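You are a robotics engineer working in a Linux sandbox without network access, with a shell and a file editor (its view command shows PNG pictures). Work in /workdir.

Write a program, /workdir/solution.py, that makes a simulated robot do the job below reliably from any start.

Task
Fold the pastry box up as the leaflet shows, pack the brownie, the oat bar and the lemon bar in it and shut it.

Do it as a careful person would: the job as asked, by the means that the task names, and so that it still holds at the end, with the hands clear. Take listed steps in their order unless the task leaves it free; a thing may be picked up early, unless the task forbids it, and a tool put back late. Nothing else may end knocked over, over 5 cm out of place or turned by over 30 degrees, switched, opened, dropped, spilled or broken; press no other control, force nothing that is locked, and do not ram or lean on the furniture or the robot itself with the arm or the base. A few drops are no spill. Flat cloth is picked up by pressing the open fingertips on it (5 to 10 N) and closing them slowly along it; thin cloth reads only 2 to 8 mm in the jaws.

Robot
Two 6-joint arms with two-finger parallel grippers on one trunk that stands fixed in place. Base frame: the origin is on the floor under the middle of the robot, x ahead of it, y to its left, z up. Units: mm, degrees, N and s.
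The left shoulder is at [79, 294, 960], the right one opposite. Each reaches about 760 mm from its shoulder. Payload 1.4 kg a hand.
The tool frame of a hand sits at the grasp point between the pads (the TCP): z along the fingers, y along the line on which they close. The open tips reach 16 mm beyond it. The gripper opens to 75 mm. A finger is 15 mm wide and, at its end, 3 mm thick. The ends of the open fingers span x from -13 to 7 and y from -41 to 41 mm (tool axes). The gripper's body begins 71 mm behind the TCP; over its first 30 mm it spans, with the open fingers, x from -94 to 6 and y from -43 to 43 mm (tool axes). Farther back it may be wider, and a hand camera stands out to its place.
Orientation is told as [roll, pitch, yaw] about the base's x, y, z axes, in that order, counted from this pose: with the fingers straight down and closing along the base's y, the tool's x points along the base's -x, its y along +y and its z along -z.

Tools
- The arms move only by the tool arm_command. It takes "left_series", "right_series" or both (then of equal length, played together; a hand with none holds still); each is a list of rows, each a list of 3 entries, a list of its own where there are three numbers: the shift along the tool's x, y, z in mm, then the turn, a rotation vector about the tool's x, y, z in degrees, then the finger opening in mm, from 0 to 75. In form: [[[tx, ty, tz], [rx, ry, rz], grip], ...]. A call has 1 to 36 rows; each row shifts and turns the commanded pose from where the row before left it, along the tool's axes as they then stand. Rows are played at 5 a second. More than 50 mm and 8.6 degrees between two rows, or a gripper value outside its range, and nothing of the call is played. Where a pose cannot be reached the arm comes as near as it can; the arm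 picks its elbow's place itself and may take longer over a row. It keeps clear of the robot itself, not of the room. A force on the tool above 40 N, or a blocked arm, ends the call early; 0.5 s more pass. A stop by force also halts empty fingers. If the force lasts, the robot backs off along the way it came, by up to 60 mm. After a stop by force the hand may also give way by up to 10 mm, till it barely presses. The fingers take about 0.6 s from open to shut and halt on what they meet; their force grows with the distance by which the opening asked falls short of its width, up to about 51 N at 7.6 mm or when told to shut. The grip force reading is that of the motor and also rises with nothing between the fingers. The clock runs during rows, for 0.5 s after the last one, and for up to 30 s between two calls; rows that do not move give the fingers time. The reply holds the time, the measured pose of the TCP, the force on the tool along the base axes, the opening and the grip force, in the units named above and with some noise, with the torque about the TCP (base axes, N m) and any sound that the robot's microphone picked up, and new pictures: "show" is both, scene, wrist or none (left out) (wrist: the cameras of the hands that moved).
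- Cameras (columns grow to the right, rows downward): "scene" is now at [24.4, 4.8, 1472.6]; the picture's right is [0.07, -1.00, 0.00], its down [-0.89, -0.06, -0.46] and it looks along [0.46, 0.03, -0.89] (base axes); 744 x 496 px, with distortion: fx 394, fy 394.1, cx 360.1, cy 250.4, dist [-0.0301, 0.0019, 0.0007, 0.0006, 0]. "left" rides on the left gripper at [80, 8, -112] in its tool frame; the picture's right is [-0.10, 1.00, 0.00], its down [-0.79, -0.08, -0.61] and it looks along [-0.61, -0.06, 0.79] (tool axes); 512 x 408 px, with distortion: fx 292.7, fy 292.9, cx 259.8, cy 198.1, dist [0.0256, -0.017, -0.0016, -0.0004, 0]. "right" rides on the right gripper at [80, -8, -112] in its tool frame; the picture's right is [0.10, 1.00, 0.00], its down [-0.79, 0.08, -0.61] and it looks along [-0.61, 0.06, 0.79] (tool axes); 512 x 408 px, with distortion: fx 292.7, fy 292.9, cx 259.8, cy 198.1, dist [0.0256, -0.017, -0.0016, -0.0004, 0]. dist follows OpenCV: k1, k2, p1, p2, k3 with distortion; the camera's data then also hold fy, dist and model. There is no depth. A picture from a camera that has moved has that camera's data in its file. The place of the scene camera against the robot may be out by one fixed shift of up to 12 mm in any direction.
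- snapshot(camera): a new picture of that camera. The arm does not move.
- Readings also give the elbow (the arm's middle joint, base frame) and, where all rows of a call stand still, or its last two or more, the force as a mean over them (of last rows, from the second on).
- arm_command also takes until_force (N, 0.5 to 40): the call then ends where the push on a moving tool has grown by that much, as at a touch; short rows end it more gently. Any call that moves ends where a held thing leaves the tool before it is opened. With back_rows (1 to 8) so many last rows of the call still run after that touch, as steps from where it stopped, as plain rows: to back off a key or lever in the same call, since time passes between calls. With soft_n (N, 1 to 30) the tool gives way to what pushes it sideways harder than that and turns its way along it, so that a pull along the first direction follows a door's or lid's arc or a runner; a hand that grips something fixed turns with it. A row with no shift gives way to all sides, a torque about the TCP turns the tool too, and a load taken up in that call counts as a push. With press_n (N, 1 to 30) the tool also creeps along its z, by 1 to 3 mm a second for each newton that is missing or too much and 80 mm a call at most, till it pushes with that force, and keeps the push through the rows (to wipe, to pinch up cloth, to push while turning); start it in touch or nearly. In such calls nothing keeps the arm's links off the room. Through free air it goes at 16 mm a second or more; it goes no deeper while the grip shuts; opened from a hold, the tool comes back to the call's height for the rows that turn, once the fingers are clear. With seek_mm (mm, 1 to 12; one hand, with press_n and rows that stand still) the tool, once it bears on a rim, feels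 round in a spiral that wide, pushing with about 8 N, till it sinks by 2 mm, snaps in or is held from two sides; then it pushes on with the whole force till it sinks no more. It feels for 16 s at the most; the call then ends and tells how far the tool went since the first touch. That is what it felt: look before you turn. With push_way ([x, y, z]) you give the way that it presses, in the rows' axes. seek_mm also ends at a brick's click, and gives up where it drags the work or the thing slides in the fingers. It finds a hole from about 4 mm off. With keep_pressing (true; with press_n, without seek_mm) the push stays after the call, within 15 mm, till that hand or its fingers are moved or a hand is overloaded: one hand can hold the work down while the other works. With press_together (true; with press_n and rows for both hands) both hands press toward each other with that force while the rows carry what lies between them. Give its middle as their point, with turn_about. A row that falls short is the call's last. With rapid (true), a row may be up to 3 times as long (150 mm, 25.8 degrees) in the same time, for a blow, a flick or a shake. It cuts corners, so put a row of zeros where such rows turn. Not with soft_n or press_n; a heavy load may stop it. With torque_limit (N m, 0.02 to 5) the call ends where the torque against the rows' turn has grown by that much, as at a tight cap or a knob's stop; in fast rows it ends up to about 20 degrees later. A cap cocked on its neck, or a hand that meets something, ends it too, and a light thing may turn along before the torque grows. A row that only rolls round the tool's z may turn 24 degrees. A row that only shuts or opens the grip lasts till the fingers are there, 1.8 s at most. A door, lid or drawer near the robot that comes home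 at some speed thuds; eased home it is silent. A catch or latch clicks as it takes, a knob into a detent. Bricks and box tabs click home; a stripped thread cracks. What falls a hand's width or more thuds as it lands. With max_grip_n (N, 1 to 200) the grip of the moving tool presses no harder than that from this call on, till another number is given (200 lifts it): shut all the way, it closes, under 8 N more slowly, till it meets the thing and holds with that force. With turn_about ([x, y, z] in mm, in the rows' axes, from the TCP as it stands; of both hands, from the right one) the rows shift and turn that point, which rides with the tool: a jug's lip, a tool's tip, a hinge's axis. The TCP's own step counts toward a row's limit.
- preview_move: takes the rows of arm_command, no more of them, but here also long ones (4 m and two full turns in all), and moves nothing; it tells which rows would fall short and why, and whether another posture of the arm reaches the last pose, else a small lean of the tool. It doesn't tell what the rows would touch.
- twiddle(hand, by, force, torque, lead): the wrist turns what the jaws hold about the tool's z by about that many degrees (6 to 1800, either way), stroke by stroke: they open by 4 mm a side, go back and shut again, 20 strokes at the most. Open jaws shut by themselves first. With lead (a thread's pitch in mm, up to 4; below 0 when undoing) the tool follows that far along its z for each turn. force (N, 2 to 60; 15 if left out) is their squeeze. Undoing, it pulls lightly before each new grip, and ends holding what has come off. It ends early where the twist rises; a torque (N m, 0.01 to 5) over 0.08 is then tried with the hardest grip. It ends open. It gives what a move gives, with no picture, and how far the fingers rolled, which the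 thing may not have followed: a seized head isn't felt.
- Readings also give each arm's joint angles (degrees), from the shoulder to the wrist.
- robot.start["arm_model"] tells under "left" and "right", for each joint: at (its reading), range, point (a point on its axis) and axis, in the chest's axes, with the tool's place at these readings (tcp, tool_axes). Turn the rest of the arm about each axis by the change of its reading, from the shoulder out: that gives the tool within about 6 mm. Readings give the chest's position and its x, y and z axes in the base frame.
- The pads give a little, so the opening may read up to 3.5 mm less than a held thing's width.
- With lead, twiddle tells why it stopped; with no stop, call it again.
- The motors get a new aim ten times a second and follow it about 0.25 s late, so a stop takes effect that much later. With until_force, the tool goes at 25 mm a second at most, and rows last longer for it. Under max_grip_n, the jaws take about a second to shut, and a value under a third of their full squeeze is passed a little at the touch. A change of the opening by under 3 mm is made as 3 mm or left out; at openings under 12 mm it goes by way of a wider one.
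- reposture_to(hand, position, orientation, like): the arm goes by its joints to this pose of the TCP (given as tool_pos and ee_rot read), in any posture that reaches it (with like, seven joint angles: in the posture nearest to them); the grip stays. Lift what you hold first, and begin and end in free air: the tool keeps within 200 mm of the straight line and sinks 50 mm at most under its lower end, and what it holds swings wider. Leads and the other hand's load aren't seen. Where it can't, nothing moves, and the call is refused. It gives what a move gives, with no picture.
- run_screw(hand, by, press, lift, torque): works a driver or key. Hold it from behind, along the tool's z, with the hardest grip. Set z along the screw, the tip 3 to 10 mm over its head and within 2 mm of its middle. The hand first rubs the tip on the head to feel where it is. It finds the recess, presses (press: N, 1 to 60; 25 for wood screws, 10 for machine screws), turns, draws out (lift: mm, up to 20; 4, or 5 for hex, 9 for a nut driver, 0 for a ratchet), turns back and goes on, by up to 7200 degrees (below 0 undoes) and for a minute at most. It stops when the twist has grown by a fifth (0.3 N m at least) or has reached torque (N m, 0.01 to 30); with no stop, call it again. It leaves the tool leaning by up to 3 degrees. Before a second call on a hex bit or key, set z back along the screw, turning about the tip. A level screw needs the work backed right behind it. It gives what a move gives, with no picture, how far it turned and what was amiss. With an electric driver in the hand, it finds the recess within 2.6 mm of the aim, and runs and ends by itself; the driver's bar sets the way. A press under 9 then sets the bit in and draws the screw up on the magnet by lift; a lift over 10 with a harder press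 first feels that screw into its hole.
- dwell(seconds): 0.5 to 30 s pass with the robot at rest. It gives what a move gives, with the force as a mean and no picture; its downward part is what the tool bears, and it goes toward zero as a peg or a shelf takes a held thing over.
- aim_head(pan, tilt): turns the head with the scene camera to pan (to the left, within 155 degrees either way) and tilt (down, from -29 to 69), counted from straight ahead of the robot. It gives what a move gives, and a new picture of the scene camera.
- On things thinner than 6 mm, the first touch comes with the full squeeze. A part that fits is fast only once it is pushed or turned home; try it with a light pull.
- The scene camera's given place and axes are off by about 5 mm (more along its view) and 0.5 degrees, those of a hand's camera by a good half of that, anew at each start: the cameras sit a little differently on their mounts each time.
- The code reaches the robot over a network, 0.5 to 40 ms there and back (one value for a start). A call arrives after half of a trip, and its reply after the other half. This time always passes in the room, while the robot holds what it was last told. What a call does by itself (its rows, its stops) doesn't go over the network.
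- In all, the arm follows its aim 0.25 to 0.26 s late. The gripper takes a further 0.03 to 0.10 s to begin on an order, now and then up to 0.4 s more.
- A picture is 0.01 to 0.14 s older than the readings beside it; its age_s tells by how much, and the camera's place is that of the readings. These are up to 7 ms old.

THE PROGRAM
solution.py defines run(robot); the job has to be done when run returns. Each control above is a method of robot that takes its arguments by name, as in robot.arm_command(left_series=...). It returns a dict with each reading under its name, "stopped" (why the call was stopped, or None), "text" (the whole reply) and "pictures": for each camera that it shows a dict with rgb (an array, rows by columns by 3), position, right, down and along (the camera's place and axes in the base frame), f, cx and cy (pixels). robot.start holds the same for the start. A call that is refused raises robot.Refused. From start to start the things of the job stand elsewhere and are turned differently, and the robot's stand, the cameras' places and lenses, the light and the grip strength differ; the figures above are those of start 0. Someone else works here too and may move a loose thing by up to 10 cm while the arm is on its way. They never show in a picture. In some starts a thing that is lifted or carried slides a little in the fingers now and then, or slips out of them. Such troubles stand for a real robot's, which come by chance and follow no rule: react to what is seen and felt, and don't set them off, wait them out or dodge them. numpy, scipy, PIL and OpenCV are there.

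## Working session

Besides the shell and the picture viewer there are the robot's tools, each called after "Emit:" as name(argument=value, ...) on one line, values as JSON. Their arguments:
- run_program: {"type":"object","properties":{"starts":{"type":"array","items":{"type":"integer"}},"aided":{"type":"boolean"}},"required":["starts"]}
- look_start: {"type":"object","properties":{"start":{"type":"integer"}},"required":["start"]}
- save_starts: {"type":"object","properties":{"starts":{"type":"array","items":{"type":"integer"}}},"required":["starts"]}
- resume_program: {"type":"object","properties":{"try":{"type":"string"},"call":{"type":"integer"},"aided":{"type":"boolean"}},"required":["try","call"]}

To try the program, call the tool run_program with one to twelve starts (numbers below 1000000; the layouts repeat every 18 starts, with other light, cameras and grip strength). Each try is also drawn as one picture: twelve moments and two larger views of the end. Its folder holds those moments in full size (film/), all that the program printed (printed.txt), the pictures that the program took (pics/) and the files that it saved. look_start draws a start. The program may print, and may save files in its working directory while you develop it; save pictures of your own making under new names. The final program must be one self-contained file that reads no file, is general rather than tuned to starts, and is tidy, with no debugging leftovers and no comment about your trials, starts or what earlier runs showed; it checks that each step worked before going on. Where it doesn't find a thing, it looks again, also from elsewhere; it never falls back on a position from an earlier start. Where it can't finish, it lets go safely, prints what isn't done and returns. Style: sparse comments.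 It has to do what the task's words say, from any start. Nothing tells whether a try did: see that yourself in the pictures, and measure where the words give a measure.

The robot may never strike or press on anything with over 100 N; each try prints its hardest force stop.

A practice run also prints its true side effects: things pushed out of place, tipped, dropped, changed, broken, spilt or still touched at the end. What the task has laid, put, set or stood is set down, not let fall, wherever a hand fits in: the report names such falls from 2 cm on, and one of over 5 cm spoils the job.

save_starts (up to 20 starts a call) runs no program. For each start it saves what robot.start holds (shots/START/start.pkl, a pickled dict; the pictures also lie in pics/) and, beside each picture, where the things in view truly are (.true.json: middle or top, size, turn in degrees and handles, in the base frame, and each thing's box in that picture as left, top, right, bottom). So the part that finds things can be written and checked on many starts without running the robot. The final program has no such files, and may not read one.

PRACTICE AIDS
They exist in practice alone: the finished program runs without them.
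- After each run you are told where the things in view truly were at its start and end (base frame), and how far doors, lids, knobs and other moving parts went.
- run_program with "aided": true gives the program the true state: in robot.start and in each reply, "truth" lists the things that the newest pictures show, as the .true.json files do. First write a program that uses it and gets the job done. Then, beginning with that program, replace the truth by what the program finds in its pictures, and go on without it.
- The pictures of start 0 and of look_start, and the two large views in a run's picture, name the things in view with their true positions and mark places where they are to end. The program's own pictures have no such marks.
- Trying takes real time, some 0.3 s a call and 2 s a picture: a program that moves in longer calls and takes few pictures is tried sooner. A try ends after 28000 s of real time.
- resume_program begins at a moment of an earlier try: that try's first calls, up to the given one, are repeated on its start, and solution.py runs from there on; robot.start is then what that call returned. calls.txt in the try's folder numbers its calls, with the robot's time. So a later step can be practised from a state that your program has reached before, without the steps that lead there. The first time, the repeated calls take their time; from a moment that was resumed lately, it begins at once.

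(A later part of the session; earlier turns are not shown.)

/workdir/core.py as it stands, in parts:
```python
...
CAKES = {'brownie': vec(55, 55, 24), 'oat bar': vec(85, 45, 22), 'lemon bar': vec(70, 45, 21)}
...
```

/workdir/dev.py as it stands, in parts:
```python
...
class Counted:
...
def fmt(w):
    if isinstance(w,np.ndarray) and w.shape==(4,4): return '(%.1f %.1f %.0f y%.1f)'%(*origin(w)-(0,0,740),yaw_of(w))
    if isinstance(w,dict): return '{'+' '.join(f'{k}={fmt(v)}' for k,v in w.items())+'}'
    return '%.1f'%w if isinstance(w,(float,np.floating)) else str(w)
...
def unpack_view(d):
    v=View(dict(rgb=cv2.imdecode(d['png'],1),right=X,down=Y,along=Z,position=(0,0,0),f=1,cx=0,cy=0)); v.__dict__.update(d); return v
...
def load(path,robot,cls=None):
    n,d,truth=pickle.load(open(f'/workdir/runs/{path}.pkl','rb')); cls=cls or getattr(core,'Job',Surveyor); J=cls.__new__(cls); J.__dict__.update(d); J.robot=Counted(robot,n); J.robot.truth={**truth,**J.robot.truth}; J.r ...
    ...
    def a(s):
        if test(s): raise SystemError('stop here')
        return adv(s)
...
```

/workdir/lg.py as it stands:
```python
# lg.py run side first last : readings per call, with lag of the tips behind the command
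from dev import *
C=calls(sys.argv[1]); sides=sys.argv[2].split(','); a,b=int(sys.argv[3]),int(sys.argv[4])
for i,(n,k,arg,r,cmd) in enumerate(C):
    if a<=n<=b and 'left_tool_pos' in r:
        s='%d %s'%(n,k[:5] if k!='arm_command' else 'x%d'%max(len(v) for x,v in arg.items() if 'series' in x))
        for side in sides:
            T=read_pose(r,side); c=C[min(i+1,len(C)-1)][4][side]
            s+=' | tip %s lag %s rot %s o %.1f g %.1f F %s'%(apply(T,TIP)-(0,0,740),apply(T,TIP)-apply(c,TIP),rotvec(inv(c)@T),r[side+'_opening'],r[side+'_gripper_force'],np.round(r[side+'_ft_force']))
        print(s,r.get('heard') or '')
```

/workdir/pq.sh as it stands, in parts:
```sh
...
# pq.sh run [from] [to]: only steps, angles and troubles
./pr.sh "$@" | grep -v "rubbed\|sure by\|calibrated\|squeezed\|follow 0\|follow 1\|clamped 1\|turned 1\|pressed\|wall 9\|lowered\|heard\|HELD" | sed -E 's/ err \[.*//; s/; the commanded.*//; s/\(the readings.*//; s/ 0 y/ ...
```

```bash
cd /workdir && ls runs | tail -12; grep -n -E "carry|close|cake|TROUBLE|gripped|lowered|still" runs/105_start40/full.txt | cut -c1-220 | head -40
```

```text
100_start33
101_start33
102_start33
103_start33
104_start33
105_start37
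105_start38
105_start40
105_start42
105_start49
105_start65
106_start15
1:[6] cake brownie (520.1 -110.8 0 y-0.6) 0.7 0.9 true [ 517. -109.] -89.0
2:[6] cake oat bar (584.1 23.7 0 y-86.7) 0.8 1.0 true [585.  28.] -85.0
3:[6] cake lemon bar (696.5 62.6 0 y67.9) 0.9 1.0 true [698.  66.] -113.0
4:[8] cake brownie (520.4 -108.8 0 y-6.3) 0.8 1.0 true [ 517. -109.] -89.0
5:[8] cake oat bar (587.5 26.7 0 y-89.0) 0.8 1.0 true [585.  28.] -85.0
6:[8] cake lemon bar (707.8 66.8 0 y67.0) 0.9 1.0 true [698.  66.] -113.0
11:[53] cake brownie (516.8 -110.9 0 y-6.3) 0.8 1.0 true [ 517. -109.] -89.0
12:[53] cake oat bar (587.8 23.1 0 y-85.4) 0.8 1.0 true [585.  28.] -85.0
13:[53] cake lemon bar (702.2 67.2 0 y67.4) 0.9 1.0 true [698.  66.] -113.0
14:[53] carry oat bar left (587.8 23.1 0 y-85.4) (608.6 -46.5 0 y-15.6) [-28.5   0.    5. ] 50.0
15:[57] close oat bar (582.8 19.9 0 y-86.7) [-5.  -3.2  0. ] 0.9 1.0 true [585.  28.] -85.0
16:[59] gripped 44.9 8.1
17:[62] lowered 44.9
18:[64] carry lemon bar left (702.2 67.2 0 y67.4) (627.7 140.0 0 y134.4) [0.  8.5 5. ] 50.0
19:[66] close lemon bar (697.9 62.5 0 y67.7) [-4.3 -4.8  0. ] 0.9 1.0 true [698.  66.] -113.0
21:[70] gripped 62.8 2.6
22:[73] lowered 62.8
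44:[177] carry lemon bar left (627.7 140.0 0 y134.4) (644.4 122.8 0 y164.4) [-0.5  0.   4.5] 33.0
45:[179] close lemon bar (624.0 134.0 0 y133.3) [-3.6 -6.   0. ] 0.8 1.0 true [625. 138.] -46.0
47:[183] gripped 39.0 3.7
48:[186] lowered 39.0
101:[443] carry brownie right (516.8 -110.9 0 y-6.3) (658.6 -131.9 0 y14.4) [0.5 0.  4.5] 33.0
102:[445] close brownie (518.5 -112.6 0 y-0.4) [ 1.7 -1.7  0. ] 0.9 1.0 true [ 517. -109.] -89.0
104:[449] gripped 48.0 3.4
105:[452] lowered 48.0
106:[454] carry oat bar left (608.6 -46.5 0 y-15.6) (225.3 585.7 0 y-15.6) [-24.5   0.    5. ] 44.0
107:[461] close oat bar (599.4 -87.5 0 y-23.6) [ -9.2 -40.9   0. ] 0.3 1.0 true [ 616. -122.] -14.0
108:[461] TROUBLE the oat bar has been moved
111:[464] cake brownie (681.2 -135.5 0 y-10.3) 0.4 1.0 true [ 680. -127.] -77.0
112:[464] cake oat bar (619.3 -124.8 0 y-14.3) 0.9 1.0 true [ 616. -122.] -14.0
113:[466] cake brownie (678.8 -135.2 0 y-10.0) 0.4 1.0 true [ 680. -127.] -77.0
114:[468] cake brownie (676.7 -134.7 0 y-10.3) 0.4 1.0 true [ 680. -127.] -77.0
115:[469] cake brownie (682.4 -135.1 0 y-13.1) 0.4 1.0 true [ 680. -127.] -77.0
116:[470] cake brownie (677.8 -135.0 0 y-6.3) 0.3 1.0 true [ 680. -127.] -77.0
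117:[471] cake brownie (682.4 -135.9 0 y-10.0) 0.4 1.0 true [ 680. -127.] -77.0
118:[472] TROUBLE cannot find the brownie
120:[473] cake brownie (680.6 -135.4 0 y-10.3) 0.3 1.0 true [ 680. -127.] -77.0
121:[474] cake brownie (680.8 -135.7 0 y-9.8) 0.3 1.0 true [ 680. -127.] -77.0
122:[476] cake brownie (683.5 -135.9 0 y-10.3) 0.3 1.0 true [ 680. -127.] -77.0
123:[477] cake brownie (681.7 -135.3 0 y-15.7) 0.4 1.0 true [ 680. -127.] -77.0
```

```bash
cd /workdir && cat > t9.py <<'EOF'
from dev import *
import glob
for f in sorted(glob.glob('runs/%s/ck*.pkl'%sys.argv[1])):
    n,d,truth=pickle.load(open(f,'rb'))
    print(n,fmt(d['box']),*['%s %s / %s'%(k[:3],np.round(truth[k]['centre']),fmt(d['cakes'][k]) if k in d['cakes'] else '-') for k in CAKES if k in truth])
EOF
python3 t9.py 105_start40 | cut -c1-230; cat runs/105_start40/printed.txt | tail -20
```

```text
53 (349.3 165.3 0 y31.8) bro [ 517. -109.  752.] / (516.8 -110.9 0 y-6.3) oat [585.  28. 751.] / (587.8 23.1 0 y-85.4) lem [698.  66. 750.] / (702.2 67.2 0 y67.4)
64 (349.3 165.3 0 y31.8) bro [ 517. -109.  752.] / (516.8 -110.9 0 y-6.3) oat [606. -42. 751.] / (608.6 -46.5 0 y-15.6) lem [698.  66. 750.] / (702.2 67.2 0 y67.4)
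75 (349.3 165.3 0 y31.8) bro [ 517. -109.  752.] / (516.8 -110.9 0 y-6.3) oat [606. -42. 751.] / (608.6 -46.5 0 y-15.6) lem [625. 138. 750.] / (627.7 140.0 0 y134.4)
91 (349.4 165.2 0 y31.7) bro [ 517. -109.  752.] / (516.8 -110.9 0 y-6.3) oat [606. -42. 751.] / (608.6 -46.5 0 y-15.6) lem [625. 138. 750.] / (627.7 140.0 0 y134.4)
110 (350.3 165.7 0 y31.8) bro [ 517. -109.  752.] / (516.8 -110.9 0 y-6.3) oat [606. -42. 751.] / (608.6 -46.5 0 y-15.6) lem [625. 138. 750.] / (627.7 140.0 0 y134.4)
137 (350.9 166.3 0 y31.9) bro [ 517. -109.  752.] / (516.8 -110.9 0 y-6.3) oat [606. -42. 751.] / (608.6 -46.5 0 y-15.6) lem [625. 138. 750.] / (627.7 140.0 0 y134.4)
157 (352.0 163.0 0 y31.9) bro [ 517. -109.  752.] / (516.8 -110.9 0 y-6.3) oat [606. -42. 751.] / (608.6 -46.5 0 y-15.6) lem [625. 138. 750.] / (627.7 140.0 0 y134.4)
177 (350.0 162.2 0 y31.6) bro [ 517. -109.  752.] / (516.8 -110.9 0 y-6.3) oat [606. -42. 751.] / (608.6 -46.5 0 y-15.6) lem [625. 138. 750.] / (627.7 140.0 0 y134.4)
254 (356.7 171.8 0 y80.9) bro [ 517. -109.  752.] / (516.8 -110.9 0 y-6.3) oat [606. -42. 751.] / (608.6 -46.5 0 y-15.6) lem [643. 125. 750.] / (644.4 122.8 0 y164.4)
283 (355.7 173.2 0 y80.9) bro [ 517. -109.  752.] / (516.8 -110.9 0 y-6.3) oat [606. -42. 751.] / (608.6 -46.5 0 y-15.6) lem [643. 125. 750.] / (644.4 122.8 0 y164.4)
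305 (356.8 173.7 0 y80.4) bro [ 517. -109.  752.] / (516.8 -110.9 0 y-6.3) oat [606. -42. 751.] / (608.6 -46.5 0 y-15.6) lem [643. 125. 750.] / (644.4 122.8 0 y164.4)
338 (367.6 209.1 0 y62.3) bro [ 517. -109.  752.] / (516.8 -110.9 0 y-6.3) oat [606. -42. 751.] / (608.6 -46.5 0 y-15.6) lem [643. 125. 750.] / (644.4 122.8 0 y164.4)
358 (367.5 209.3 0 y62.3) bro [ 517. -109.  752.] / (516.8 -110.9 0 y-6.3) oat [606. -42. 751.] / (608.6 -46.5 0 y-15.6) lem [643. 125. 750.] / (644.4 122.8 0 y164.4)
385 (367.9 209.4 0 y62.4) bro [ 517. -109.  752.] / (516.8 -110.9 0 y-6.3) oat [606. -42. 751.] / (608.6 -46.5 0 y-15.6) lem [643. 125. 750.] / (644.4 122.8 0 y164.4)
404 (368.4 210.1 0 y62.2) bro [ 517. -109.  752.] / (516.8 -110.9 0 y-6.3) oat [606. -42. 751.] / (608.6 -46.5 0 y-15.6) lem [643. 125. 750.] / (644.4 122.8 0 y164.4)
425 (368.8 210.1 0 y62.2) bro [ 517. -109.  752.] / (516.8 -110.9 0 y-6.3) oat [606. -42. 751.] / (608.6 -46.5 0 y-15.6) lem [643. 125. 750.] / (644.4 122.8 0 y164.4)
443 (368.7 210.3 0 y62.1) bro [ 517. -109.  752.] / (516.8 -110.9 0 y-6.3) oat [606. -42. 751.] / (608.6 -46.5 0 y-15.6) lem [643. 125. 750.] / (644.4 122.8 0 y164.4)
464 (368.4 210.3 0 y62.2) bro [ 680. -127.  765.] / - oat [ 616. -122.  751.] / (619.3 -124.8 0 y-14.3) lem [643. 125. 750.] / (644.4 122.8 0 y164.4)
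473 (368.4 210.3 0 y62.2) bro [ 680. -127.  765.] / - oat [ 616. -122.  751.] / (619.3 -124.8 0 y-14.3) lem [643. 125. 750.] / (644.4 122.8 0 y164.4)
481 (368.4 210.2 0 y62.2) bro [ 680. -127.  765.] / - oat [ 616. -122.  751.] / (619.3 -124.8 0 y-14.3) lem [643. 125. 750.] / (644.4 122.8 0 y164.4)
489 (368.5 210.3 0 y62.2) bro [ 680. -127.  765.] / - oat [ 616. -122.  751.] / (619.3 -124.8 0 y-14.3) lem [643. 125. 750.] / (644.4 122.8 0 y164.4)
497 (368.5 210.3 0 y62.2) bro [ 680. -127.  765.] / - oat [ 616. -122.  751.] / (619.3 -124.8 0 y-14.3) lem [643. 125. 750.] / (644.4 122.8 0 y164.4)
```

```bash
cd /workdir && sed -n '/^def spot_cake/,$p' src/e_find.py; grep -n "^def " src/e_find.py
```

```text
def spot_cake(views, name, grey, allowed):
    """The place that is most like a cake among the allowed ones, and the view that shows it best."""
    plan = Plan(views, 0.7 * CAKES[name][2])
    like = likeness(plan.shade - grey, CAKE_TONES[name]) * plan.seen * allowed(plan.points)
    blob = cv2.blur(like, (9, 9)) - 0.7 * cv2.blur(like, (31, 31))
    centre = plan.points[np.unravel_index(blob.argmax(), blob.shape)]
    view = max(views, key=lambda v: v.sees(centre + lattice((-35, 0, 35), (-35, 0, 35))).sum())
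    return view, on_table(*centre[:2], 0)


def fit_cake(view, name, grey, guess, spread, behind):
    """Lays a cake's silhouette over its colour near the guess; behind tells which points the card hides.

    Gives the pose of its foot, how well the silhouette stands out, and the share of it that is in view.
    """
    half, eye = (CAKES[name] - (1, 1, 2)) / 2, origin(view.T)
    centre = apply(guess, Z * half[2])
    across = attitude(atand(*(centre - eye)[1::-1]), np.degrees(np.arccos(unit(eye - centre)[2])))
    P = apply(frame(centre) @ across, lattice(np.arange(-70, 71, 2), np.arange(-70, 71, 2)))
    P = P[norm(P - centre) < 71]
    ahead = P + (P - eye) * np.minimum((centre[2] - P[:, 2:]) / np.minimum(P[:, 2:] - eye[2], -1), 0)
    seen = view.sees(ahead) & ~behind(ahead)
    like = likeness(shade_at(view, P) - grey, CAKE_TONES[name], *FLANK_TONES[name])

    def pose(x):
        return guess @ move(x[..., 0], x[..., 1], 0) @ turn(Z, x[..., 2])

    def inside(x, half=half, middle=half[2]):
        block = inv(pose(x) @ up(middle + x[:, 3]))
        start = apply(block, eye)[:, None]
        way = apply(block, P) - start + 1e-9
        a, b = (-half - start) / way, (half - start) / way
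        return np.clip((np.maximum(a, b).min(-1) - np.minimum(a, b).max(-1)) * norm(way) / 4 + 0.5, 0, 1)

    def score(x):
        top = inside(x, half * (1, 1, 0) + 0.5 * Z, 2 * half[2] - 0.5)
        return inside(x) @ worth - gloss * top @ np.minimum(worth, 0) - ((x / spread) ** 2) @ (1, 1, 1, 4)

    # Seen from low down, the top mirrors the room and need not show its colour.
    gloss = np.interp(unit(eye - centre)[2], (0.35, 0.55), (0.9, 0))
    worth, spread = (like - 0.35) * seen, vec(*spread, 2.5)
    x, _ = search(score, np.zeros(4), spread, 60, 20)
    (fitted, guessed), wider = inside(np.array([x, 0 * x])), inside(x[None], half + (12, 12, 3))[0]
    fitted, guessed, ring = (area / (area.sum() + 1e-9) for area in (fitted, guessed, wider - fitted))
    return pose(x), (fitted - ring) @ (like * seen), max(fitted @ seen, guessed @ seen)
3:def find_box(views, angles, guess=None):
108:def fit_box(views, box, angles, loose=None, spread=(30, 30, 10), reaches=(8, 5, 3, 3)):
131:def best_angles(views, box, angles, name, spread):
142:def locate_camera(view, T, angles, reaches=(28, 28, 14, 7, 3)):
159:def near_to(shade, wanted, tolerance):
163:def find_table(plan, box):
196:def find_leaflet(plan, eye, table, grey):
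223:def likeness(shade, *tones):
231:def shade_at(view, P):
235:def spot_cake(views, name, grey, allowed):
245:def fit_cake(view, name, grey, guess, spread, behind):
```

```bash
cd /workdir && ls runs/105_start40/ | grep -v "^ck\|^obs" ; ls runs/105_start40/pics | grep -E "^(44|45|46)" ; grep -E "^ *(44[0-9]|45[0-9]|46[0-4])" runs/105_start40/calls.txt | cut -c1-150; cat mont.py
```

```text
calls.txt
close_0057.pkl
close_0066.pkl
close_0179.pkl
close_0445.pkl
close_0461.pkl
film
film.png
full.txt
log.pkl
pics
printed.txt
solution.py
442_scene.json
442_scene.png
447_scene.json
447_scene.png
449_scene.json
449_scene.png
457_right.json
457_right.png
463_scene.json
463_scene.png
467_scene.json
467_scene.png
469_scene.json
469_scene.png
440 1064.5 s arm_command
441 1065.9 s arm_command
442 1069.5 s arm_command
443 1069.5 s snapshot
444 1083.8 s arm_command
445 1083.8 s snapshot
446 1088.5 s arm_command
447 1091.1 s arm_command
448 1091.8 s reposture_to
449 1093.7 s arm_command
450 1095.1 s arm_command
451 1098.7 s arm_command
452 1100.6 s arm_command
453 1102.6 s arm_command
454 1104.3 s arm_command
455 1106.7 s arm_command
456 1108.0 s arm_command
457 1109.4 s arm_command
458 1111.0 s arm_command
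459 1114.3 s arm_command
460 1119.7 s arm_command
461 1119.7 s snapshot
462 1122.8 s arm_command
463 1127.0 s arm_command
464 1127.0 s snapshot
import sys,cv2,numpy as np
# usage: mont.py out cols scale files...   (hand pictures are turned upright with prefix r:)
out,cols,sc=sys.argv[1],int(sys.argv[2]),float(sys.argv[3]); ims=[]
for f in sys.argv[4:]:
    r=f.startswith('r:'); f=f[2:] if r else f
    im=cv2.imread(f)
    if r: im=im[::-1,::-1].copy()
    im=cv2.resize(im,None,fx=sc,fy=sc,interpolation=cv2.INTER_CUBIC if sc>1 else cv2.INTER_AREA)
    cv2.putText(im,f.split('/')[-1][:-4],(4,14),0,0.45,(0,255,255),1); ims.append(im)
H=max(i.shape[0] for i in ims);W=max(i.shape[1] for i in ims);n=-(-len(ims)//cols)
M=np.zeros((H*n,W*cols,3),np.uint8)
for k,i in enumerate(ims): M[k//cols*H:k//cols*H+i.shape[0],k%cols*W:k%cols*W+i.shape[1]]=i
cv2.imwrite(out,M)
```

```bash
cd /workdir && cat > t9.py <<'EOF'
from dev import *
R='runs/105_start40/'
ims=[unpack_view(pickle.load(open(R+'obs_0443.pkl','rb'))['views'][0]).rgb]
for n in (445,461): ims.append(unpack_view(pickle.load(open(R+'close_%04d.pkl'%n,'rb'))['view']).rgb[::-1,::-1])
ims.append(unpack_view(pickle.load(open(R+'obs_0464.pkl','rb'))['views'][0]).rgb)
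ims=[cv2.resize(np.ascontiguousarray(i),(600,420)) for i in ims]
cv2.imwrite('v/a.png',np.vstack([np.hstack(ims[:2]),np.hstack(ims[2:])])[...,::-1])
EOF
python3 t9.py; python3 lg.py 105_start40 right 444 454 | cut -c1-150
```

```text
444 x11 | tip [ 523.2 -101.6   48.9] lag [-1.2  1.   2.1] rot [ 0.  -0.1 -0.1] o 74.5 g 0.1 F [-2.  0. -0.] 
446 x14 | tip [ 525.7 -103.9   13.6] lag [-0.3 -0.1  1.7] rot [ 0.1 -0.1  0.2] o 74.5 g 0.0 F [-0.  0.  1.] 
447 x12 | tip [ 527.3 -103.2   13.2] lag [0. 0. 0.] rot [0. 0. 0.] o 48.0 g 3.9 F [2. 1. 1.] 
448 repos | tip [ 527.3 -103.    13.2] lag [ 0.   0.2 -0. ] rot [ 0.1 -0.   0. ] o 48.0 g 3.6 F [ 0. -1. -0.] 
449 x7 | tip [ 526.8 -103.7   12.9] lag [0.8 0.2 1. ] rot [ 0.  -0.3  0.2] o 48.0 g 3.4 F [-1. -0.  1.] 
450 x4 | tip [ 524.4 -105.2   26.9] lag [-1.8 -1.2 -3.2] rot [0.3 0.3 0.2] o 48.0 g 3.6 F [-2. -0.  0.] 
451 x13 | tip [ 668.  -126.7   34.9] lag [ 0.7 -0.9  2.1] rot [ 0.1 -0.2  0.1] o 48.0 g 4.0 F [-4. -1.  1.] 
452 x7 | tip [ 674.1 -123.5   20.5] lag [6.8 2.2 6.7] rot [-0.  -1.9  0.2] o 48.0 g 4.2 F [-3. -1.  4.] 
453 x4 | tip [ 672.8 -124.    17.9] lag [5.6 1.6 4.2] rot [-0.  -1.6  0.2] o 62.0 g 0.1 F [ 4.  1. -1.] 
454 x6 | tip [ 668.3 -126.7   48.7] lag [ 1.  -0.8 -1.2] rot [0.1 0.1 0.3] o 62.0 g 0.0 F [-2. -1. -1.] 
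```

View /workdir/v/a.png

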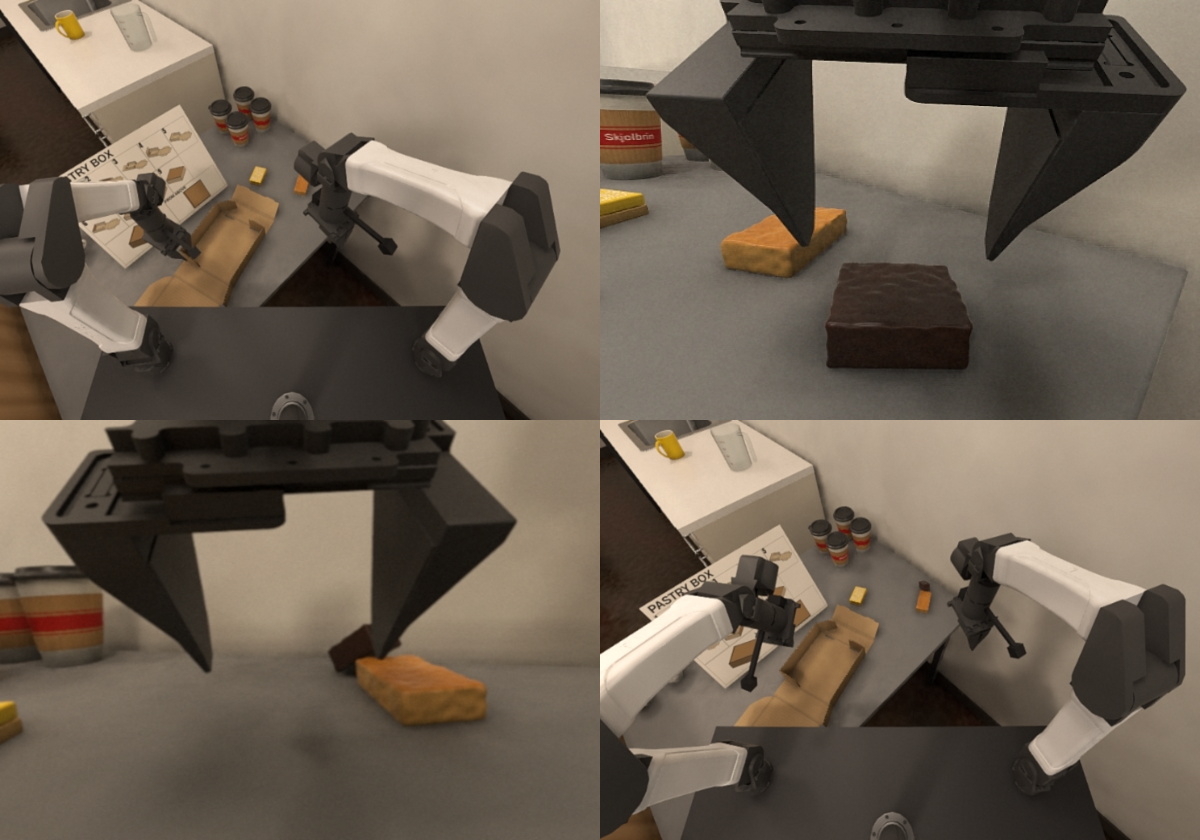

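```bash
cd /workdir && grep -n -E "carry|close|cake|TROUBLE|gripped|lowered|gone|stopped|heard|HELD" runs/105_start65/full.txt | cut -c1-170 | tail -42; python3 lg.py 105_start65 right 814 830 | cut -c1-150
```

```text
60:  [267] stopped row 19 (left hand): the held thing left the tool; 
81:[363] carry brownie right (553.0 -68.1 0 y-3.8) (661.4 -138.7 0 y-106.7) [0.  3.3 4.5] 41.0
82:[365] close brownie (551.2 -57.8 0 y-0.5) [-1.8 10.3  0. ] 0.7 1.0 true [556. -71.] -90.0
83:  [367] stopped row 6 (right hand): the held thing left the tool; 
84:[369] gripped 47.5 4.4
85:[372] lowered 47.5
86:[374] carry oat bar left (634.7 99.8 0 y-16.7) (258.5 569.7 0 y-16.7) [0.5 0.  4.5] 33.0
87:[378] close oat bar (630.7 102.2 0 y-17.6) [-4.   2.3  0. ] 0.8 1.0 true [630.  99.] -17.0
88:[380] gripped 44.9 5.4
89:[383] lowered 44.9
90:[385] carry lemon bar left (620.3 185.2 0 y43.3) (156.7 572.8 0 y163.3) [0.5 0.  4.5] 33.0
91:[387] close lemon bar (620.1 186.5 0 y43.8) [-0.1  1.3  0. ] 0.8 1.0 true [623. 183.] 43.0
92:  [389] stopped row 5 (left hand): the held thing left the tool; 
93:[391] gripped 39.5 4.2
94:[394] lowered 39.5
96:  [402] stopped row 33 (right hand): the force on the tool passed its limit at 47 N (the readings are from after the stop); 
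97:[403] TROUBLE stopped in row 33 (right hand): the force on the tool passed its limit at 47 N (the readings are from after the stop); the commanded pose is now the meas
106:  [432] stopped row 30 (right hand): the force on the tool passed its limit at 44 N (the readings are from after the stop); 
107:[433] TROUBLE stopped in row 30 (right hand): the force on the tool passed its limit at 44 N (the readings are from after the stop); the commanded pose is now the mea
112:  [444] stopped row 33 (right hand): the force on the tool passed its limit at 42 N (the readings are from after the stop); 
113:[445] TROUBLE stopped in row 33 (right hand): the force on the tool passed its limit at 42 N (the readings are from after the stop); the commanded pose is now the mea
132:[538] TROUBLE could not move the box into reach
151:  [605] stopped row 20 (left hand): the force on the tool passed its limit at 40 N (the readings are from after the stop); 
152:  [606] stopped stopped (right hand): the held thing left the tool; 
153:[606] TROUBLE stopped in row 20 (left hand): the force on the tool passed its limit at 40 N (the readings are from after the stop); the commanded pose is now the meas
167:  [651] heard click, click
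206:[789] carry lemon bar left (156.7 572.8 0 y163.3) (453.0 84.3 3 y37.7) [-11.    0.    4.5] 0.0
207:[791] close lemon bar (156.7 574.0 0 y162.4) [-0.   1.2  0. ] 0.7 1.0 true [163. 568.] 163.0
208:  [793] stopped row 4 (left hand): the held thing left the tool; 
209:[795] gripped 38.6 4.9
210:[798] lowered 38.6
212:[801] carry oat bar left (258.5 569.7 0 y-16.7) (507.0 27.6 3 y37.7) [-2.6  0.   4.5] 24.0
213:[804] close oat bar (257.4 569.4 0 y-15.8) [-1.  -0.3  0. ] 0.9 1.0 true [258. 566.] -17.0
214:[806] gripped 44.9 6.6
215:[809] lowered 44.9
217:[814] carry brownie right (661.4 -138.7 0 y-106.7) (513.5 126.1 3 y-52.1) [0.  3.3 4.5] 41.0
218:[816] close brownie (657.5 -138.3 0 y-105.1) [-3.9  0.4  0. ] 0.8 1.0 true [ 656. -140.] 163.0
219:  [818] stopped row 5 (right hand): the held thing left the tool; 
220:[820] gripped 48.7 1.4
221:[821] gripped 48.7 1.5
222:[824] lowered 48.2
223:[824] TROUBLE lost the brownie
815 x15 | tip [ 672.9 -141.1   47.8] lag [ 0.2  0.3 -2.1] rot [ 0.   0.1 -0.1] o 75.0 g 0.1 F [-4. -1.  0.] 
817 x14 | tip [ 668.5 -141.2   15.1] lag [-0.6 -0.4  0.4] rot [0.1 0.1 0.2] o 75.0 g 0.1 F [-1.  1.  1.] 
818 x12 | tip [ 670.1 -140.1   15.8] lag [0. 0. 0.] rot [0. 0. 0.] o 49.4 g 0.2 F [-0.  0. -0.] 
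819 repos | tip [ 670.4 -139.6   15.6] lag [ 0.3  0.5 -0.1] rot [-0.  -0.3  0.1] o 48.7 g 1.7 F [1. 0. 0.] 
820 x7 | tip [ 669.8 -139.7   15.6] lag [0.6 1.1 1. ] rot [ 0.  -0.2  0.2] o 48.7 g 1.4 F [-4. -2.  0.] 
821 x12 | tip [ 669.8 -139.7   15.7] lag [0.7 1.1 1. ] rot [ 0.  -0.3  0.2] o 48.7 g 1.5 F [-3. -1.  1.] 
822 x4 | tip [ 668.7 -140.8   31.9] lag [-0.5  0.  -0.9] rot [0.2 0.2 0. ] o 48.4 g 1.6 F [-1. -1. -0.] 
823 x12 | tip [525.2 139.4  91.6] lag [1.  3.3 2.1] rot [0.2 0.  0.2] o 48.2 g 0.1 F [-2. -2. -1.] 
824 x13 | tip [523.7 136.3  18.2] lag [-0.3 -0.4  0.1] rot [0.2 0.1 0.2] o 48.2 g 0.1 F [-0. -1.  0.] 
825 aim_h | tip [523.7 136.3  18.1] lag [-0.3 -0.4 -0. ] rot [0.2 0.1 0.2] o 48.2 g 0.0 F [-2.  0. -0.] 
```

```bash
cd /workdir && python3 t9.py >/dev/null 2>&1; grep -n -E "stopped" runs/105_start40/full.txt | tail -3 | cut -c1-200; ls runs/105_start65 | grep close; ls runs/105_start65/film
```

```text
66:  [293] stopped row 7 (left hand): the held thing left the tool; 
82:  [377] stopped row 6 (left hand): the held thing left the tool; 
103:  [447] stopped row 5 (right hand): the held thing left the tool; 
close_0056.pkl
close_0065.pkl
close_0365.pkl
close_0378.pkl
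close_0387.pkl
close_0791.pkl
close_0804.pkl
close_0816.pkl
00_0s.png
01_464s.png
02_922s.png
03_1364s.png
04_1499s.png
05_1576s.png
06_1698s.png
07_1840s.png
08_1918s.png
09_2007s.png
10_2069s.png
11_2149s.png
```

```bash
cd /workdir && for r in $(ls -d runs/0[7-9]* runs/10*); do f=$r/full.txt; [ -f $f ] || f=$r/printed.txt; awk '/ carry /{n=$3} /gripped/{printf "%s %s %s\n", n,$3,$4}' $f; done | sort | awk '{a[$1]=a[$1] " " $2 "/" $3} END{for(k in a) print k":",a[k]}'
```

```text
oat:  44.8/5.0 44.8/5.7 44.8/5.9 44.8/6.5 44.9/5.2 44.9/5.3 44.9/5.3 44.9/5.4 44.9/5.4 44.9/5.5 44.9/5.6 44.9/5.6 44.9/5.8 44.9/6.0 44.9/6.0 44.9/6.0 44.9/6.1 44.9/6.1 44.9/6.2 44.9/6.2 44.9/6.2 44.9/6.2 44.9/6.2 44.9/6.3 44.9/6.6 44.9/8.1 45.0/5.0 45.0/5.4 45.0/5.5 45.0/6.8 45.1/2.3 45.1/2.3 45.1/2.5 45.1/6.8 45.2/2.6 45.2/3.6 45.3/2.2
brownie:  45.4/7.0 46.7/4.7 46.7/4.8 46.9/6.3 47.0/4.0 47.2/7.1 47.3/5.7 47.5/4.4 47.7/0.0 47.7/0.1 47.8/6.5 48.0/3.3 48.0/3.4 48.4/4.4 48.4/4.6 48.5/4.1 48.5/4.3 48.6/2.4 48.6/3.1 48.6/4.8 48.7/1.4 48.7/1.5 48.8/4.8 49.3/3.5 49.3/3.6 49.4/2.3 49.4/2.7 49.5/4.0 49.6/4.2 51.0/2.5 51.1/2.3 51.3/1.9 51.7/2.3
lemon:  37.7/5.9 37.9/6.3 38.2/7.0 38.3/6.8 38.4/1.9 38.4/2.1 38.4/5.1 38.6/4.9 38.6/4.9 39.0/3.7 39.0/3.7 39.1/3.8 39.2/2.8 39.4/4.0 39.4/4.1 39.4/4.3 39.5/4.2 39.5/4.4 39.6/1.7 39.6/1.9 39.6/3.7 39.7/3.2 39.8/3.4 39.8/3.7 40.0/2.7 40.0/3.0 40.0/3.4 40.0/3.5 40.0/3.6 40.0/3.6 40.1/3.1 40.3/3.3 40.9/3.8 41.8/1.7 42.1/1.7 58.1/18.4 62.8/2.6 63.3/3.0 63.5/2.8
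```

```bash
cd /workdir && sed -n '14,80p;95,165p' runs/105_start65/full.txt | grep -v "calibrated\|sure by\|follow\|clamped 1\|turned 1" | sed -E 's/; the commanded.*//; s/\(the readings.*//; s/ 0 y/ y/g; s/near /n/g; s/far /f/g' | cut -c1-150
```

```text
[54] carry oat bar left (652.1 -14.1 y-64.6) (634.7 99.8 y-16.7) [-28.5   0.    5. ] 50.0
[56] close oat bar (644.6 -16.7 y-66.2) [-7.5 -2.6  0. ] 0.8 1.0 true [645. -12.] -67.0
[58] gripped 44.9 6.2
[61] lowered 44.9
[63] carry lemon bar left (721.3 160.9 y71.8) (620.3 185.2 y43.3) [ 0.  11.5  9. ] 55.0
[65] close lemon bar (715.3 156.7 y73.3) [-6.  -4.2  0. ] 0.8 1.0 true [715. 154.] 72.0
  [67] stopped row 3 (left hand): the held thing left the tool; 
[69] gripped 63.3 3.0
[72] lowered 63.3
[74] Pinch fside left [ 0. -1. 58.] 25.0
  [86] stopped row 9 (left hand): the held thing left the tool; 
[88] pinched 27.0 False 45.9
[94] observe (322.9 163.5 y47.5) 299/317 fside 8>7 (6) err [-3.1  1.5  0.5]
[94] Pinch fside left [ 0. -1. 58.] 25.0
[113] pinched 58.0 True 50.5
[121] observe (323.4 164.8 y47.4) 303/319 fside 34>34 (34) err [-2.6  1.8  0.4]
[121] Fold fside left [ 0. -1.  0.] 25.0
  [127] stopped row 20 (left hand): the held thing left the tool; 
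[129] squeezed 3.6
  [131] stopped row 19 (left hand): the held thing left the tool; 
[135] clamped 2.1
[137] turned 2.2
[142] observe (323.5 164.3 y47.6) 296/315 fside 85>89 (88) err [-2.5  2.3  0.6]
[142] place 6 16 8.9 1 (337.7 234.6 y81.3)
[142] slide 33 (337.7 234.6 y81.3) 11.5
[157] rubbed {left=1.3 right=7.8} {left=-6.0 right=1.5}
[162] observe (339.6 229.2 y72.5) 195/196 fside 89>89 (88) err [-3.4  2.2  0.5]
[162] slide 9 (337.7 234.6 y81.3) 12.5
[175] rubbed {left=8.6 right=6.0} {left=2.4 right=-4.2}
[180] observe (339.8 233.7 y76.2) 181/183 fside 89>89 (88) err [-3.2  2.7  0.2]
[195] observe (340.1 233.5 y76.2) 222/224 err [-2.9  2.5  0.2]
[210] observe (340.1 233.6 y76.2) 222/224 err [-2.9  2.6  0.2]
[210] Pinch nside left [ 0.  1. 58.] 11.3
[223] pinched 27.0 False 46.3
[229] observe (340.1 234.5 y76.4) 295/305 nside 8>9 (7) err [-2.9  2.5  0.4]
[229] Pinch nside left [ 0.  1. 58.] 9.4
[249] pinched 58.0 True 50.8
  [256] HELD left 6.9 0.8 q [ 0.6 13.7 97.3 69.8 90.7  1.1] dq [ 0.9  0.3 -0.7  0.5 -0.5  1.6] tip [343.5 298.2 929. ] chest 0 184.0 F [0.4, 1.1, -1.2
[258] observe (339.2 233.1 y76.7) 296/304 nside 35>36 (36) err [-2.8  2.1  0.7]
[258] Fold nside left [  0.   1. -24.] 7.1
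  [263] stopped row 20 (left hand): the held thing left the tool; 
[265] squeezed 2.1
  [267] stopped row 19 (left hand): the held thing left the tool; 
[271] clamped 2.1
[273] turned 2.2
[280] observe (335.1 236.6 y76.9) 356/396 nside 85>88 (88) err [-2.9  2.6 -0.1]
[280] Pinch inner left [-10.  -1.  58.] 6.9
[291] pinched 27.0 True 51.1
[297] observe (336.5 236.4 y76.9) 286/290 inner 10>10 (11) err [-2.5  2.4 -0.1]
[297] Pinch inner left [-10.  -1.  58.] 8.0
[316] pinched 58.0 True 48.6
[324] observe (337.8 236.3 y76.8) 330/333 inner 36>36 (32) err [-3.2  2.3 -0.2]
[324] Ear nfront ear right [  1. -24. 152.  14.] 8.0
[332] clamped 2.1
[334] turned 2.0
[344] observe (337.5 237.2 y76.8) 405/434 nfront ear 89>89 (88) nside 88>88 (88) err [-3.5  3.2 -0.2]
[344] Ear fback ear left [ -1.  12. 147.   0.] 8.0
[353] clamped 2.1
[355] turned 2.2
[363] observe (337.8 236.4 y77.0) 307/314 fback ear 86>86 (86) fside 89>89 (89) err [-3.2  2.4 -0. ]
[363] place 2 11 25.0 24 (361.4 4.6 y5.0)
[396] slide 30 (389.6 141.1 y56.7) 6.0
  [402] stopped row 33 (right hand): the force on the tool passed its limit at 47 N 
[403] TROUBLE stopped in row 33 (right hand): the force on the tool passed its limit at 47 N 
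[409] observe (338.3 240.3 y76.9) 284/288 err [-2.7  1.3 -0.1]
[409] Ear ffront ear left [ -1. -12.  90.   0.] 8.0
[417] clamped 2.0
[419] turned 2.0
[427] observe (338.7 240.9 y77.0) 331/335 ffront ear 50>50 (49) fside 89>90 (89) err [-3.3  1.9  1. ]
[427] place 5 11 24.0 8 (400.7 -24.1 y30.9)
[427] slide 13 (361.7 189.6 y81.9) 12.5
  [432] stopped row 30 (right hand): the force on the tool passed its limit at 44 N 
[433] TROUBLE stopped in row 30 (right hand): the force on the tool passed its limit at 44 N 
[439] observe (338.6 241.3 y76.8) 256/278 err [-3.4  2.3  0.8]
  off: {'nside': '88/78'}
[439] place 5 11 25.0 8 (396.1 -17.1 y37.0)
[439] slide 13 (360.4 191.9 y83.0) 12.5
  [444] stopped row 33 (right hand): the force on the tool passed its limit at 42 N 
[445] TROUBLE stopped in row 33 (right hand): the force on the tool passed its limit at 42 N 
[451] observe (338.6 241.4 y76.7) 272/278 err [-3.4  1.4  0.7]
  off: {'nside': '88/75'}
[451] place 11 11 8.0 1 (426.5 -22.4 y26.2)
[451] slide 30 (396.1 141.3 y59.1) 2.6
[465] rubbed {left=8.3 right=7.4} {left=-0.3 right=0.4}
[471] observe (391.7 166.8 y64.9) 283/320 fside 90>89 (88) nside 88>88 (75) err [-2.3  1.8 -0.1]
[471] slide 45 (422.3 0.3 y30.8) 12.5
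[486] rubbed {left=9.5 right=5.7} {left=-2.3 right=-0.1}
[491] observe (436.2 32.2 y39.4) 361/377 fside 89>90 (88) nside 88>88 (75) err [-1.8  2.2  0.4]
[491] slide 20 (426.5 -22.4 y26.2) 15.0
[502] rubbed {left=8.5 right=6.4} {left=1.7 right=-7.5}
[507] observe (434.7 -13.0 y29.8) 301/396 fside 90>83 (88) nside 88>88 (75) err [-1.3  3.  -0.2]
[507] slide 5 (426.5 -22.4 y26.2) 15.0
[517] rubbed {left=8.6 right=8.3} {left=1.6 right=0.5}
[522] observe (429.5 -18.5 y27.8) 335/398 fside 83>88 (88) nside 88>88 (75) err [-2.5  2.5 -0.2]
[522] slide 3 (426.5 -22.4 y26.2) 15.0
[532] rubbed {left=6.0 right=7.6} {left=0.0 right=1.5}
[538] observe (429.5 -18.6 y27.8) 329/391 fside 88>88 (88) nside 88>88 (75) err [-2.5  2.4 -0.2]
[538] TROUBLE could not move the box into reach
[539] observe (429.4 -18.6 y27.8) 327/391 err [-2.6  2.4 -0.2]
  off: {'nside': '88/75'}
[539] Ear nback ear right [ -1. -24. 152.   0.] 13.7
[547] clamped 2.0
[549] turned 2.1
[559] observe (430.1 -18.2 y27.8) 479/541 nback ear 89>89 (89) nside 88>88 (88) err [-1.9  2.8 -0.2]
[559] place 4 10 24.1 11 (376.1 2.7 y35.8)
[559] slide 15 (376.1 2.7 y35.8) 15.0
[571] rubbed {left=11.4 right=6.0} {left=1.2 right=-2.7}
[577] observe (382.4 -2.2 y33.9) 259/360 fside 88>89 (88) nside 88>88 (88) err [-2.6  2.8 -0.1]
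[577] Ear ffront ear right [  1. -24. 152.   0.] 25.0
[585] clamped 2.0
[587] turned 2.0
[594] observe (382.3 -1.9 y33.8) 256/358 ffront ear 89>89 (89) fside 89>89 (89) err [-2.7  3.1 -0.2]
[594] Lift front wall right [0. 1. 0.] 23.8
  [605] stopped row 20 (left hand): the force on the tool passed its limit at 40 N 
  [606] stopped stopped (right hand): the held thing left the tool; 
[606] TROUBLE stopped in row 20 (left hand): the force on the tool passed its limit at 40 N 
[614] observe (378.7 4.7 y34.0) 239/338 front 0>-2 (-0) top 0>7 (1) inner 36>42 (39) ffront ear 89>92 (89) nfront ear 89>89 (88) err [-1.3  1.7 -0. ]
[614] Lift front wall right [0. 1. 0.] 25.0
[623] squeezed 16.0
[626] clamped 2.1
[628] turned 2.1
[636] observe (379.9 3.4 y34.0) 328/424 front 41>49 (48) err [-2.1  1.4 -0. ]
[636] Lock inner wall right [72.  1. 22.] 22.8
[645] pressed (12, 26) 26.0 
[648] pressed (20, 6) 9.7 
[649] pressed (28, 19) 19.2 
```

```bash
cd /workdir && python3 lg.py 105_start65 right 397 404 | cut -c1-150; python3 lg.py 105_start65 right 428 434 | cut -c1-150;  python3 lg.py 105_start65 right 440 446 | cut -c1-150; cat src/b_arm.py
```

```text
397 x3 | tip [ 328.1 -204.4  188.6] lag [-0.1 -0.6 -0.2] rot [ 0.3 -0.   0.4] o 0.0 g 40.7 F [1. 0. 0.] 
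398 x16 | tip [ 328.1 -204.4  188.6] lag [-0.1 -0.6 -0.2] rot [ 0.3 -0.   0.4] o 0.0 g 40.0 F [ 0.  0. -0.] 
399 x19 | tip [ 328.1 -204.4  188.7] lag [-0.1 -0.6 -0.1] rot [ 0.3 -0.   0.4] o 0.0 g 39.8 F [ 0.  0. -1.] 
400 x6 | tip [ 328.1 -204.4  188.7] lag [-0.1 -0.6 -0.1] rot [ 0.3 -0.   0.4] o 0.0 g 40.0 F [0. 0. 1.] 
401 x6 | tip [ 328.1 -204.4  188.7] lag [-0.1 -0.6 -0.1] rot [ 0.3 -0.   0.4] o 0.0 g 40.0 F [-0. -0.  0.] 
402 x35 | tip [317.3 153.9  62. ] lag [0. 0. 0.] rot [0. 0. 0.] o 0.0 g 0.0 F [-0.  0. 10.] 
403 repos | tip [317.8 153.3  64. ] lag [ 0.5 -0.5  1.9] rot [0.1 0.  0.1] o 0.0 g 0.1 F [0. 3. 3.] 
404 x1 | tip [317.6 153.3  63.5] lag [ 0.3 -0.5  1.5] rot [0.  0.1 0.1] o 0.0 g 0.0 F [-1.  0.  3.] 
428 x3 | tip [244.2 -78.4 189.5] lag [ 0.2  0.8 -0. ] rot [-0.  -0.1  0.4] o 0.0 g 0.2 F [0. 0. 1.] 
429 x5 | tip [244.2 -78.4 189.5] lag [ 0.2  0.8 -0. ] rot [-0.  -0.1  0.4] o 0.0 g 0.1 F [1. 0. 0.] 
430 x6 | tip [244.2 -78.4 189.5] lag [ 0.2  0.8 -0. ] rot [-0.  -0.1  0.4] o 0.0 g 0.0 F [-0.  0.  0.] 
431 x6 | tip [244.2 -78.4 189.5] lag [ 0.2  0.8 -0. ] rot [-0.  -0.1  0.4] o 0.0 g 0.1 F [ 0.  1. -0.] 
432 x35 | tip [275.2 163.5  61.7] lag [0. 0. 0.] rot [0. 0. 0.] o 0.0 g 0.0 F [ 1. -0. 11.] 
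433 repos | tip [275.6 163.3  63.5] lag [ 0.5 -0.2  1.8] rot [ 0.3 -0.1 -0.1] o 0.0 g 0.1 F [2. 4. 3.] 
434 x1 | tip [275.9 162.5  62.9] lag [ 0.8 -1.   1.2] rot [ 0.3 -0.1 -0.1] o 0.0 g 0.1 F [1. 1. 3.] 
440 x4 | tip [243.4 -77.5 189.1] lag [-0.6  1.7 -0.4] rot [ 0.3 -0.1 -0.2] o 0.0 g 0.1 F [0. 1. 0.] 
441 x15 | tip [243.4 -77.6 189.1] lag [-0.6  1.6 -0.4] rot [ 0.3 -0.1 -0.1] o 0.0 g 0.0 F [0. 0. 1.] 
442 x6 | tip [243.4 -77.6 189.1] lag [-0.6  1.6 -0.4] rot [ 0.3 -0.1 -0.1] o 0.0 g 0.1 F [ 1.  1. -0.] 
443 x6 | tip [243.4 -77.6 189.1] lag [-0.6  1.6 -0.4] rot [ 0.3 -0.1 -0.1] o 0.0 g 0.0 F [-0.  1.  0.] 
444 x36 | tip [271.9 161.8  60.4] lag [0. 0. 0.] rot [0. 0. 0.] o 0.0 g 0.1 F [-0.  0. 12.] 
445 repos | tip [272.1 160.3  62. ] lag [ 0.2 -1.5  1.6] rot [ 0.3  0.3 -0. ] o 0.0 g 0.1 F [3. 4. 3.] 
446 x1 | tip [272.  160.2  61.7] lag [ 0.1 -1.5  1.3] rot [ 0.2  0.4 -0.1] o 0.0 g 0.0 F [0. 2. 2.] 
# ---------------------------------------------------------------- the arms

DOWN = np.diag([-1.0, 1, -1, 1])
JOINT_LO = vec(-148, -88, 25, -88, 2, -118)
JOINT_HI = vec(173, 118, 175, 88, 178, 118)
JOINT_GIVE = vec(0.3, 0.19, 0.24, 3.0, 3.3, 4.0)  # degrees for each N m
UPPER, FORE, FORE_BEND = 264.0, math.hypot(245, 60), atand(60, 245)
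TIP = vec(1.5, 0, 16)
TOE = vec(7, 0, 16)


def attitude(yaw, pitch=0, roll=0):
    """Fingers down and the camera behind, heading yaw; pitch swings the tips ahead, roll to the left."""
    return turn(Z, yaw) @ turn(Y, -pitch) @ turn(X, roll) @ DOWN


def tip_at(p, yaw, pitch=0, roll=0, point=TIP):
    return frame(p) @ attitude(yaw, pitch, roll) @ frame(-point)


def back_off(T, distance):
    return T @ move(0, 0, -np.asarray(distance, float))


def shoulder_of(side):
    return vec(60, 300 * SIDE[side], 960)


def heading(side, p):
    d = p - shoulder_of(side)
    return atand(d[..., 1], d[..., 0])


def skeleton(side, q):
    """The tool's pose and the places of shoulder, elbow and both wrist joints."""
    s = SIDE[side]
    q0, q1, q2, q3, q4, q5 = np.moveaxis(q, -1, 0)[..., None]
    out = X * cosd(q0) - Y * s * sind(q0)
    across = Y * cosd(q0) + X * s * sind(q0)
    shoulder = shoulder_of(side) + 20 * out
    elbow = shoulder + UPPER * (out * sind(q1) + Z * cosd(q1))
    a = q1 + q2 - FORE_BEND
    wrist = elbow + FORE * (out * sind(a) + Z * cosd(a))
    a = q1 + q2 + q3
    link, x0 = out * sind(a) + Z * cosd(a), out * cosd(a) - Z * sind(a)
    z = link * sind(q4) - s * across * cosd(q4)
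    y0 = link * s * cosd(q4) + across * sind(q4)
    x, y = x0 * cosd(q5) - s * y0 * sind(q5), s * x0 * sind(q5) + y0 * cosd(q5)
    knuckle = wrist + 74 * link
    return frame(knuckle + 44 * x + 166.3 * z, np.stack([x, y, z], -1)), (shoulder, elbow, wrist, knuckle, x0, across)


def joints_for(side, T):
    """Joint angles for a tool pose; out of reach, the elbow's angle lies below its range."""
    s = SIDE[side]
    x, z = T[..., :3, 0], T[..., :3, 2]
    w = origin(T) - 44 * x - 166.3 * z - shoulder_of(side)
    az = atand(w[..., 1], w[..., 0])
    c, n = cosd(az), sind(az)
    x_out, x_across = x[..., 0] * c + x[..., 1] * n, x[..., 1] * c - x[..., 0] * n
    z_out, z_across = z[..., 0] * c + z[..., 1] * n, z[..., 1] * c - z[..., 0] * n
    pitch = wrap(atand(-z[..., 2], z_out) - 90) + 90
    swing = np.degrees(np.arcsin(np.clip(z_across, -1, 1)))
    r, h = np.hypot(w[..., 0], w[..., 1]) - 20 - 74 * cosd(pitch), w[..., 2] + 74 * sind(pitch)
    stretch = (r * r + h * h - UPPER ** 2 - FORE ** 2) / (2 * UPPER * FORE)
    bend = np.degrees(np.arccos(np.clip(stretch, -1, 1)))
    q1 = atand(r, h) - atand(FORE * sind(bend), UPPER + FORE * cosd(bend))
    q2 = bend + FORE_BEND
    roll = atand(x_across * cosd(swing) - (x_out * cosd(pitch) - x[..., 2] * sind(pitch)) * sind(swing),
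                 -x_out * sind(pitch) - x[..., 2] * cosd(pitch))
    return vec(-s * az, q1, q2 - 80 * np.maximum(stretch - 1, 0), pitch + 90 - q1 - q2, 90 + s * swing, -s * roll)


def slack(q):
    """Degrees that the tightest joint has left."""
    return np.minimum(q - JOINT_LO, JOINT_HI - q).min(-1)


def gravity_levers(side, q):
    """The weight's torque on each joint, in N m."""
    T, (shoulder, elbow, wrist, knuckle, x0, across) = skeleton(side, q)
    masses = [(12, (shoulder + elbow) / 2), (10, (elbow + wrist) / 2), (5, knuckle), (9, apply(T, (-40, 0, -105)))]
    pivots = [(shoulder, across), (elbow, across), (wrist, across), (knuckle, -SIDE[side] * x0)]
    torque = np.zeros(q.shape)
    for i, (p, axis) in enumerate(pivots):
        moment = sum(m * (c - p) for m, c in masses[i:])
        torque[..., i + 1] = (moment[..., 0] * axis[..., 1] - moment[..., 1] * axis[..., 0]) / 1000
    return torque


# Spheres (x, y, z, radius) that cover the hand, in the tool frame; a finger's y counts from its pad.
FINGER = np.array([(1.5, 1, 12, 4), (-4, 2, 2, 7), (-1, 3, -12, 8), (-20, 3, -10, 8), (-3, 7, -30, 10), (-22, 7, -27, 10),
                   (-42, 7, -24, 10), (-7, 11, -54, 14), (-40, 11, -52, 14), (-62, 10, -42, 12), (-80, 11, -60, 14)], float)
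PALM = np.array([(x, y, -86, 22) for x in (-13, -43, -73) for y in (-23, 23)]
                + [(-43, 0, z, 31) for z in (-110, -140, -170)] + [(-80, 0, -108, 18)]
                + [(10, 0, -125, 9), (35, 0, -125, 9), (60, 0, -125, 9), (87, 8, -121, 15), (87, -8, -121, 15)], float)
HAND = np.vstack([np.repeat(FINGER, 2, 0) * np.tile([(1, 1, 1, 1), (1, -1, 1, 1)], (len(FINGER), 1)), PALM])
JAW = np.r_[np.tile([0.5, -0.5], len(FINGER)), np.zeros(len(PALM))]
TIPS, FINGERS = 4, 2 * len(FINGER)
RADII = np.r_[HAND[:, 3], 50, 36, 44, 38, 38, 40, 52, 56, 56, 42, 42]


def arm_spheres(side, q, opening):
    """Centres of the spheres that cover a hand and its arm, fingertips first."""
    T, (shoulder, elbow, wrist, knuckle, x0, across) = skeleton(side, q)
    bulge = elbow + 60 * (sind(FORE_BEND) * (wrist - elbow) + cosd(FORE_BEND) * np.cross(wrist - elbow, across)) / FORE
    links = [knuckle - 72 * x0, knuckle] + [wrist + t * (bulge - wrist) for t in (0, 0.18, 0.36, 0.54, 0.74, 0.95)]
    links += [shoulder + t * (elbow - shoulder) for t in (1, 0.72, 0.48)]
    hand = apply(T, HAND[:, :3] + (np.asarray(opening, float)[..., None] * JAW)[..., None] * Y)
    return np.concatenate([hand, np.stack(links, -2)], -2)


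def arm_gap(a, b):
    """How far two arms keep from each other."""
    squares = (a * a).sum(-1)[..., None] + (b * b).sum(-1)[..., None, :] - 2 * a @ np.swapaxes(b, -1, -2)
    return (np.sqrt(np.maximum(squares, 0)) - RADII[:, None] - RADII).min((-1, -2))
```

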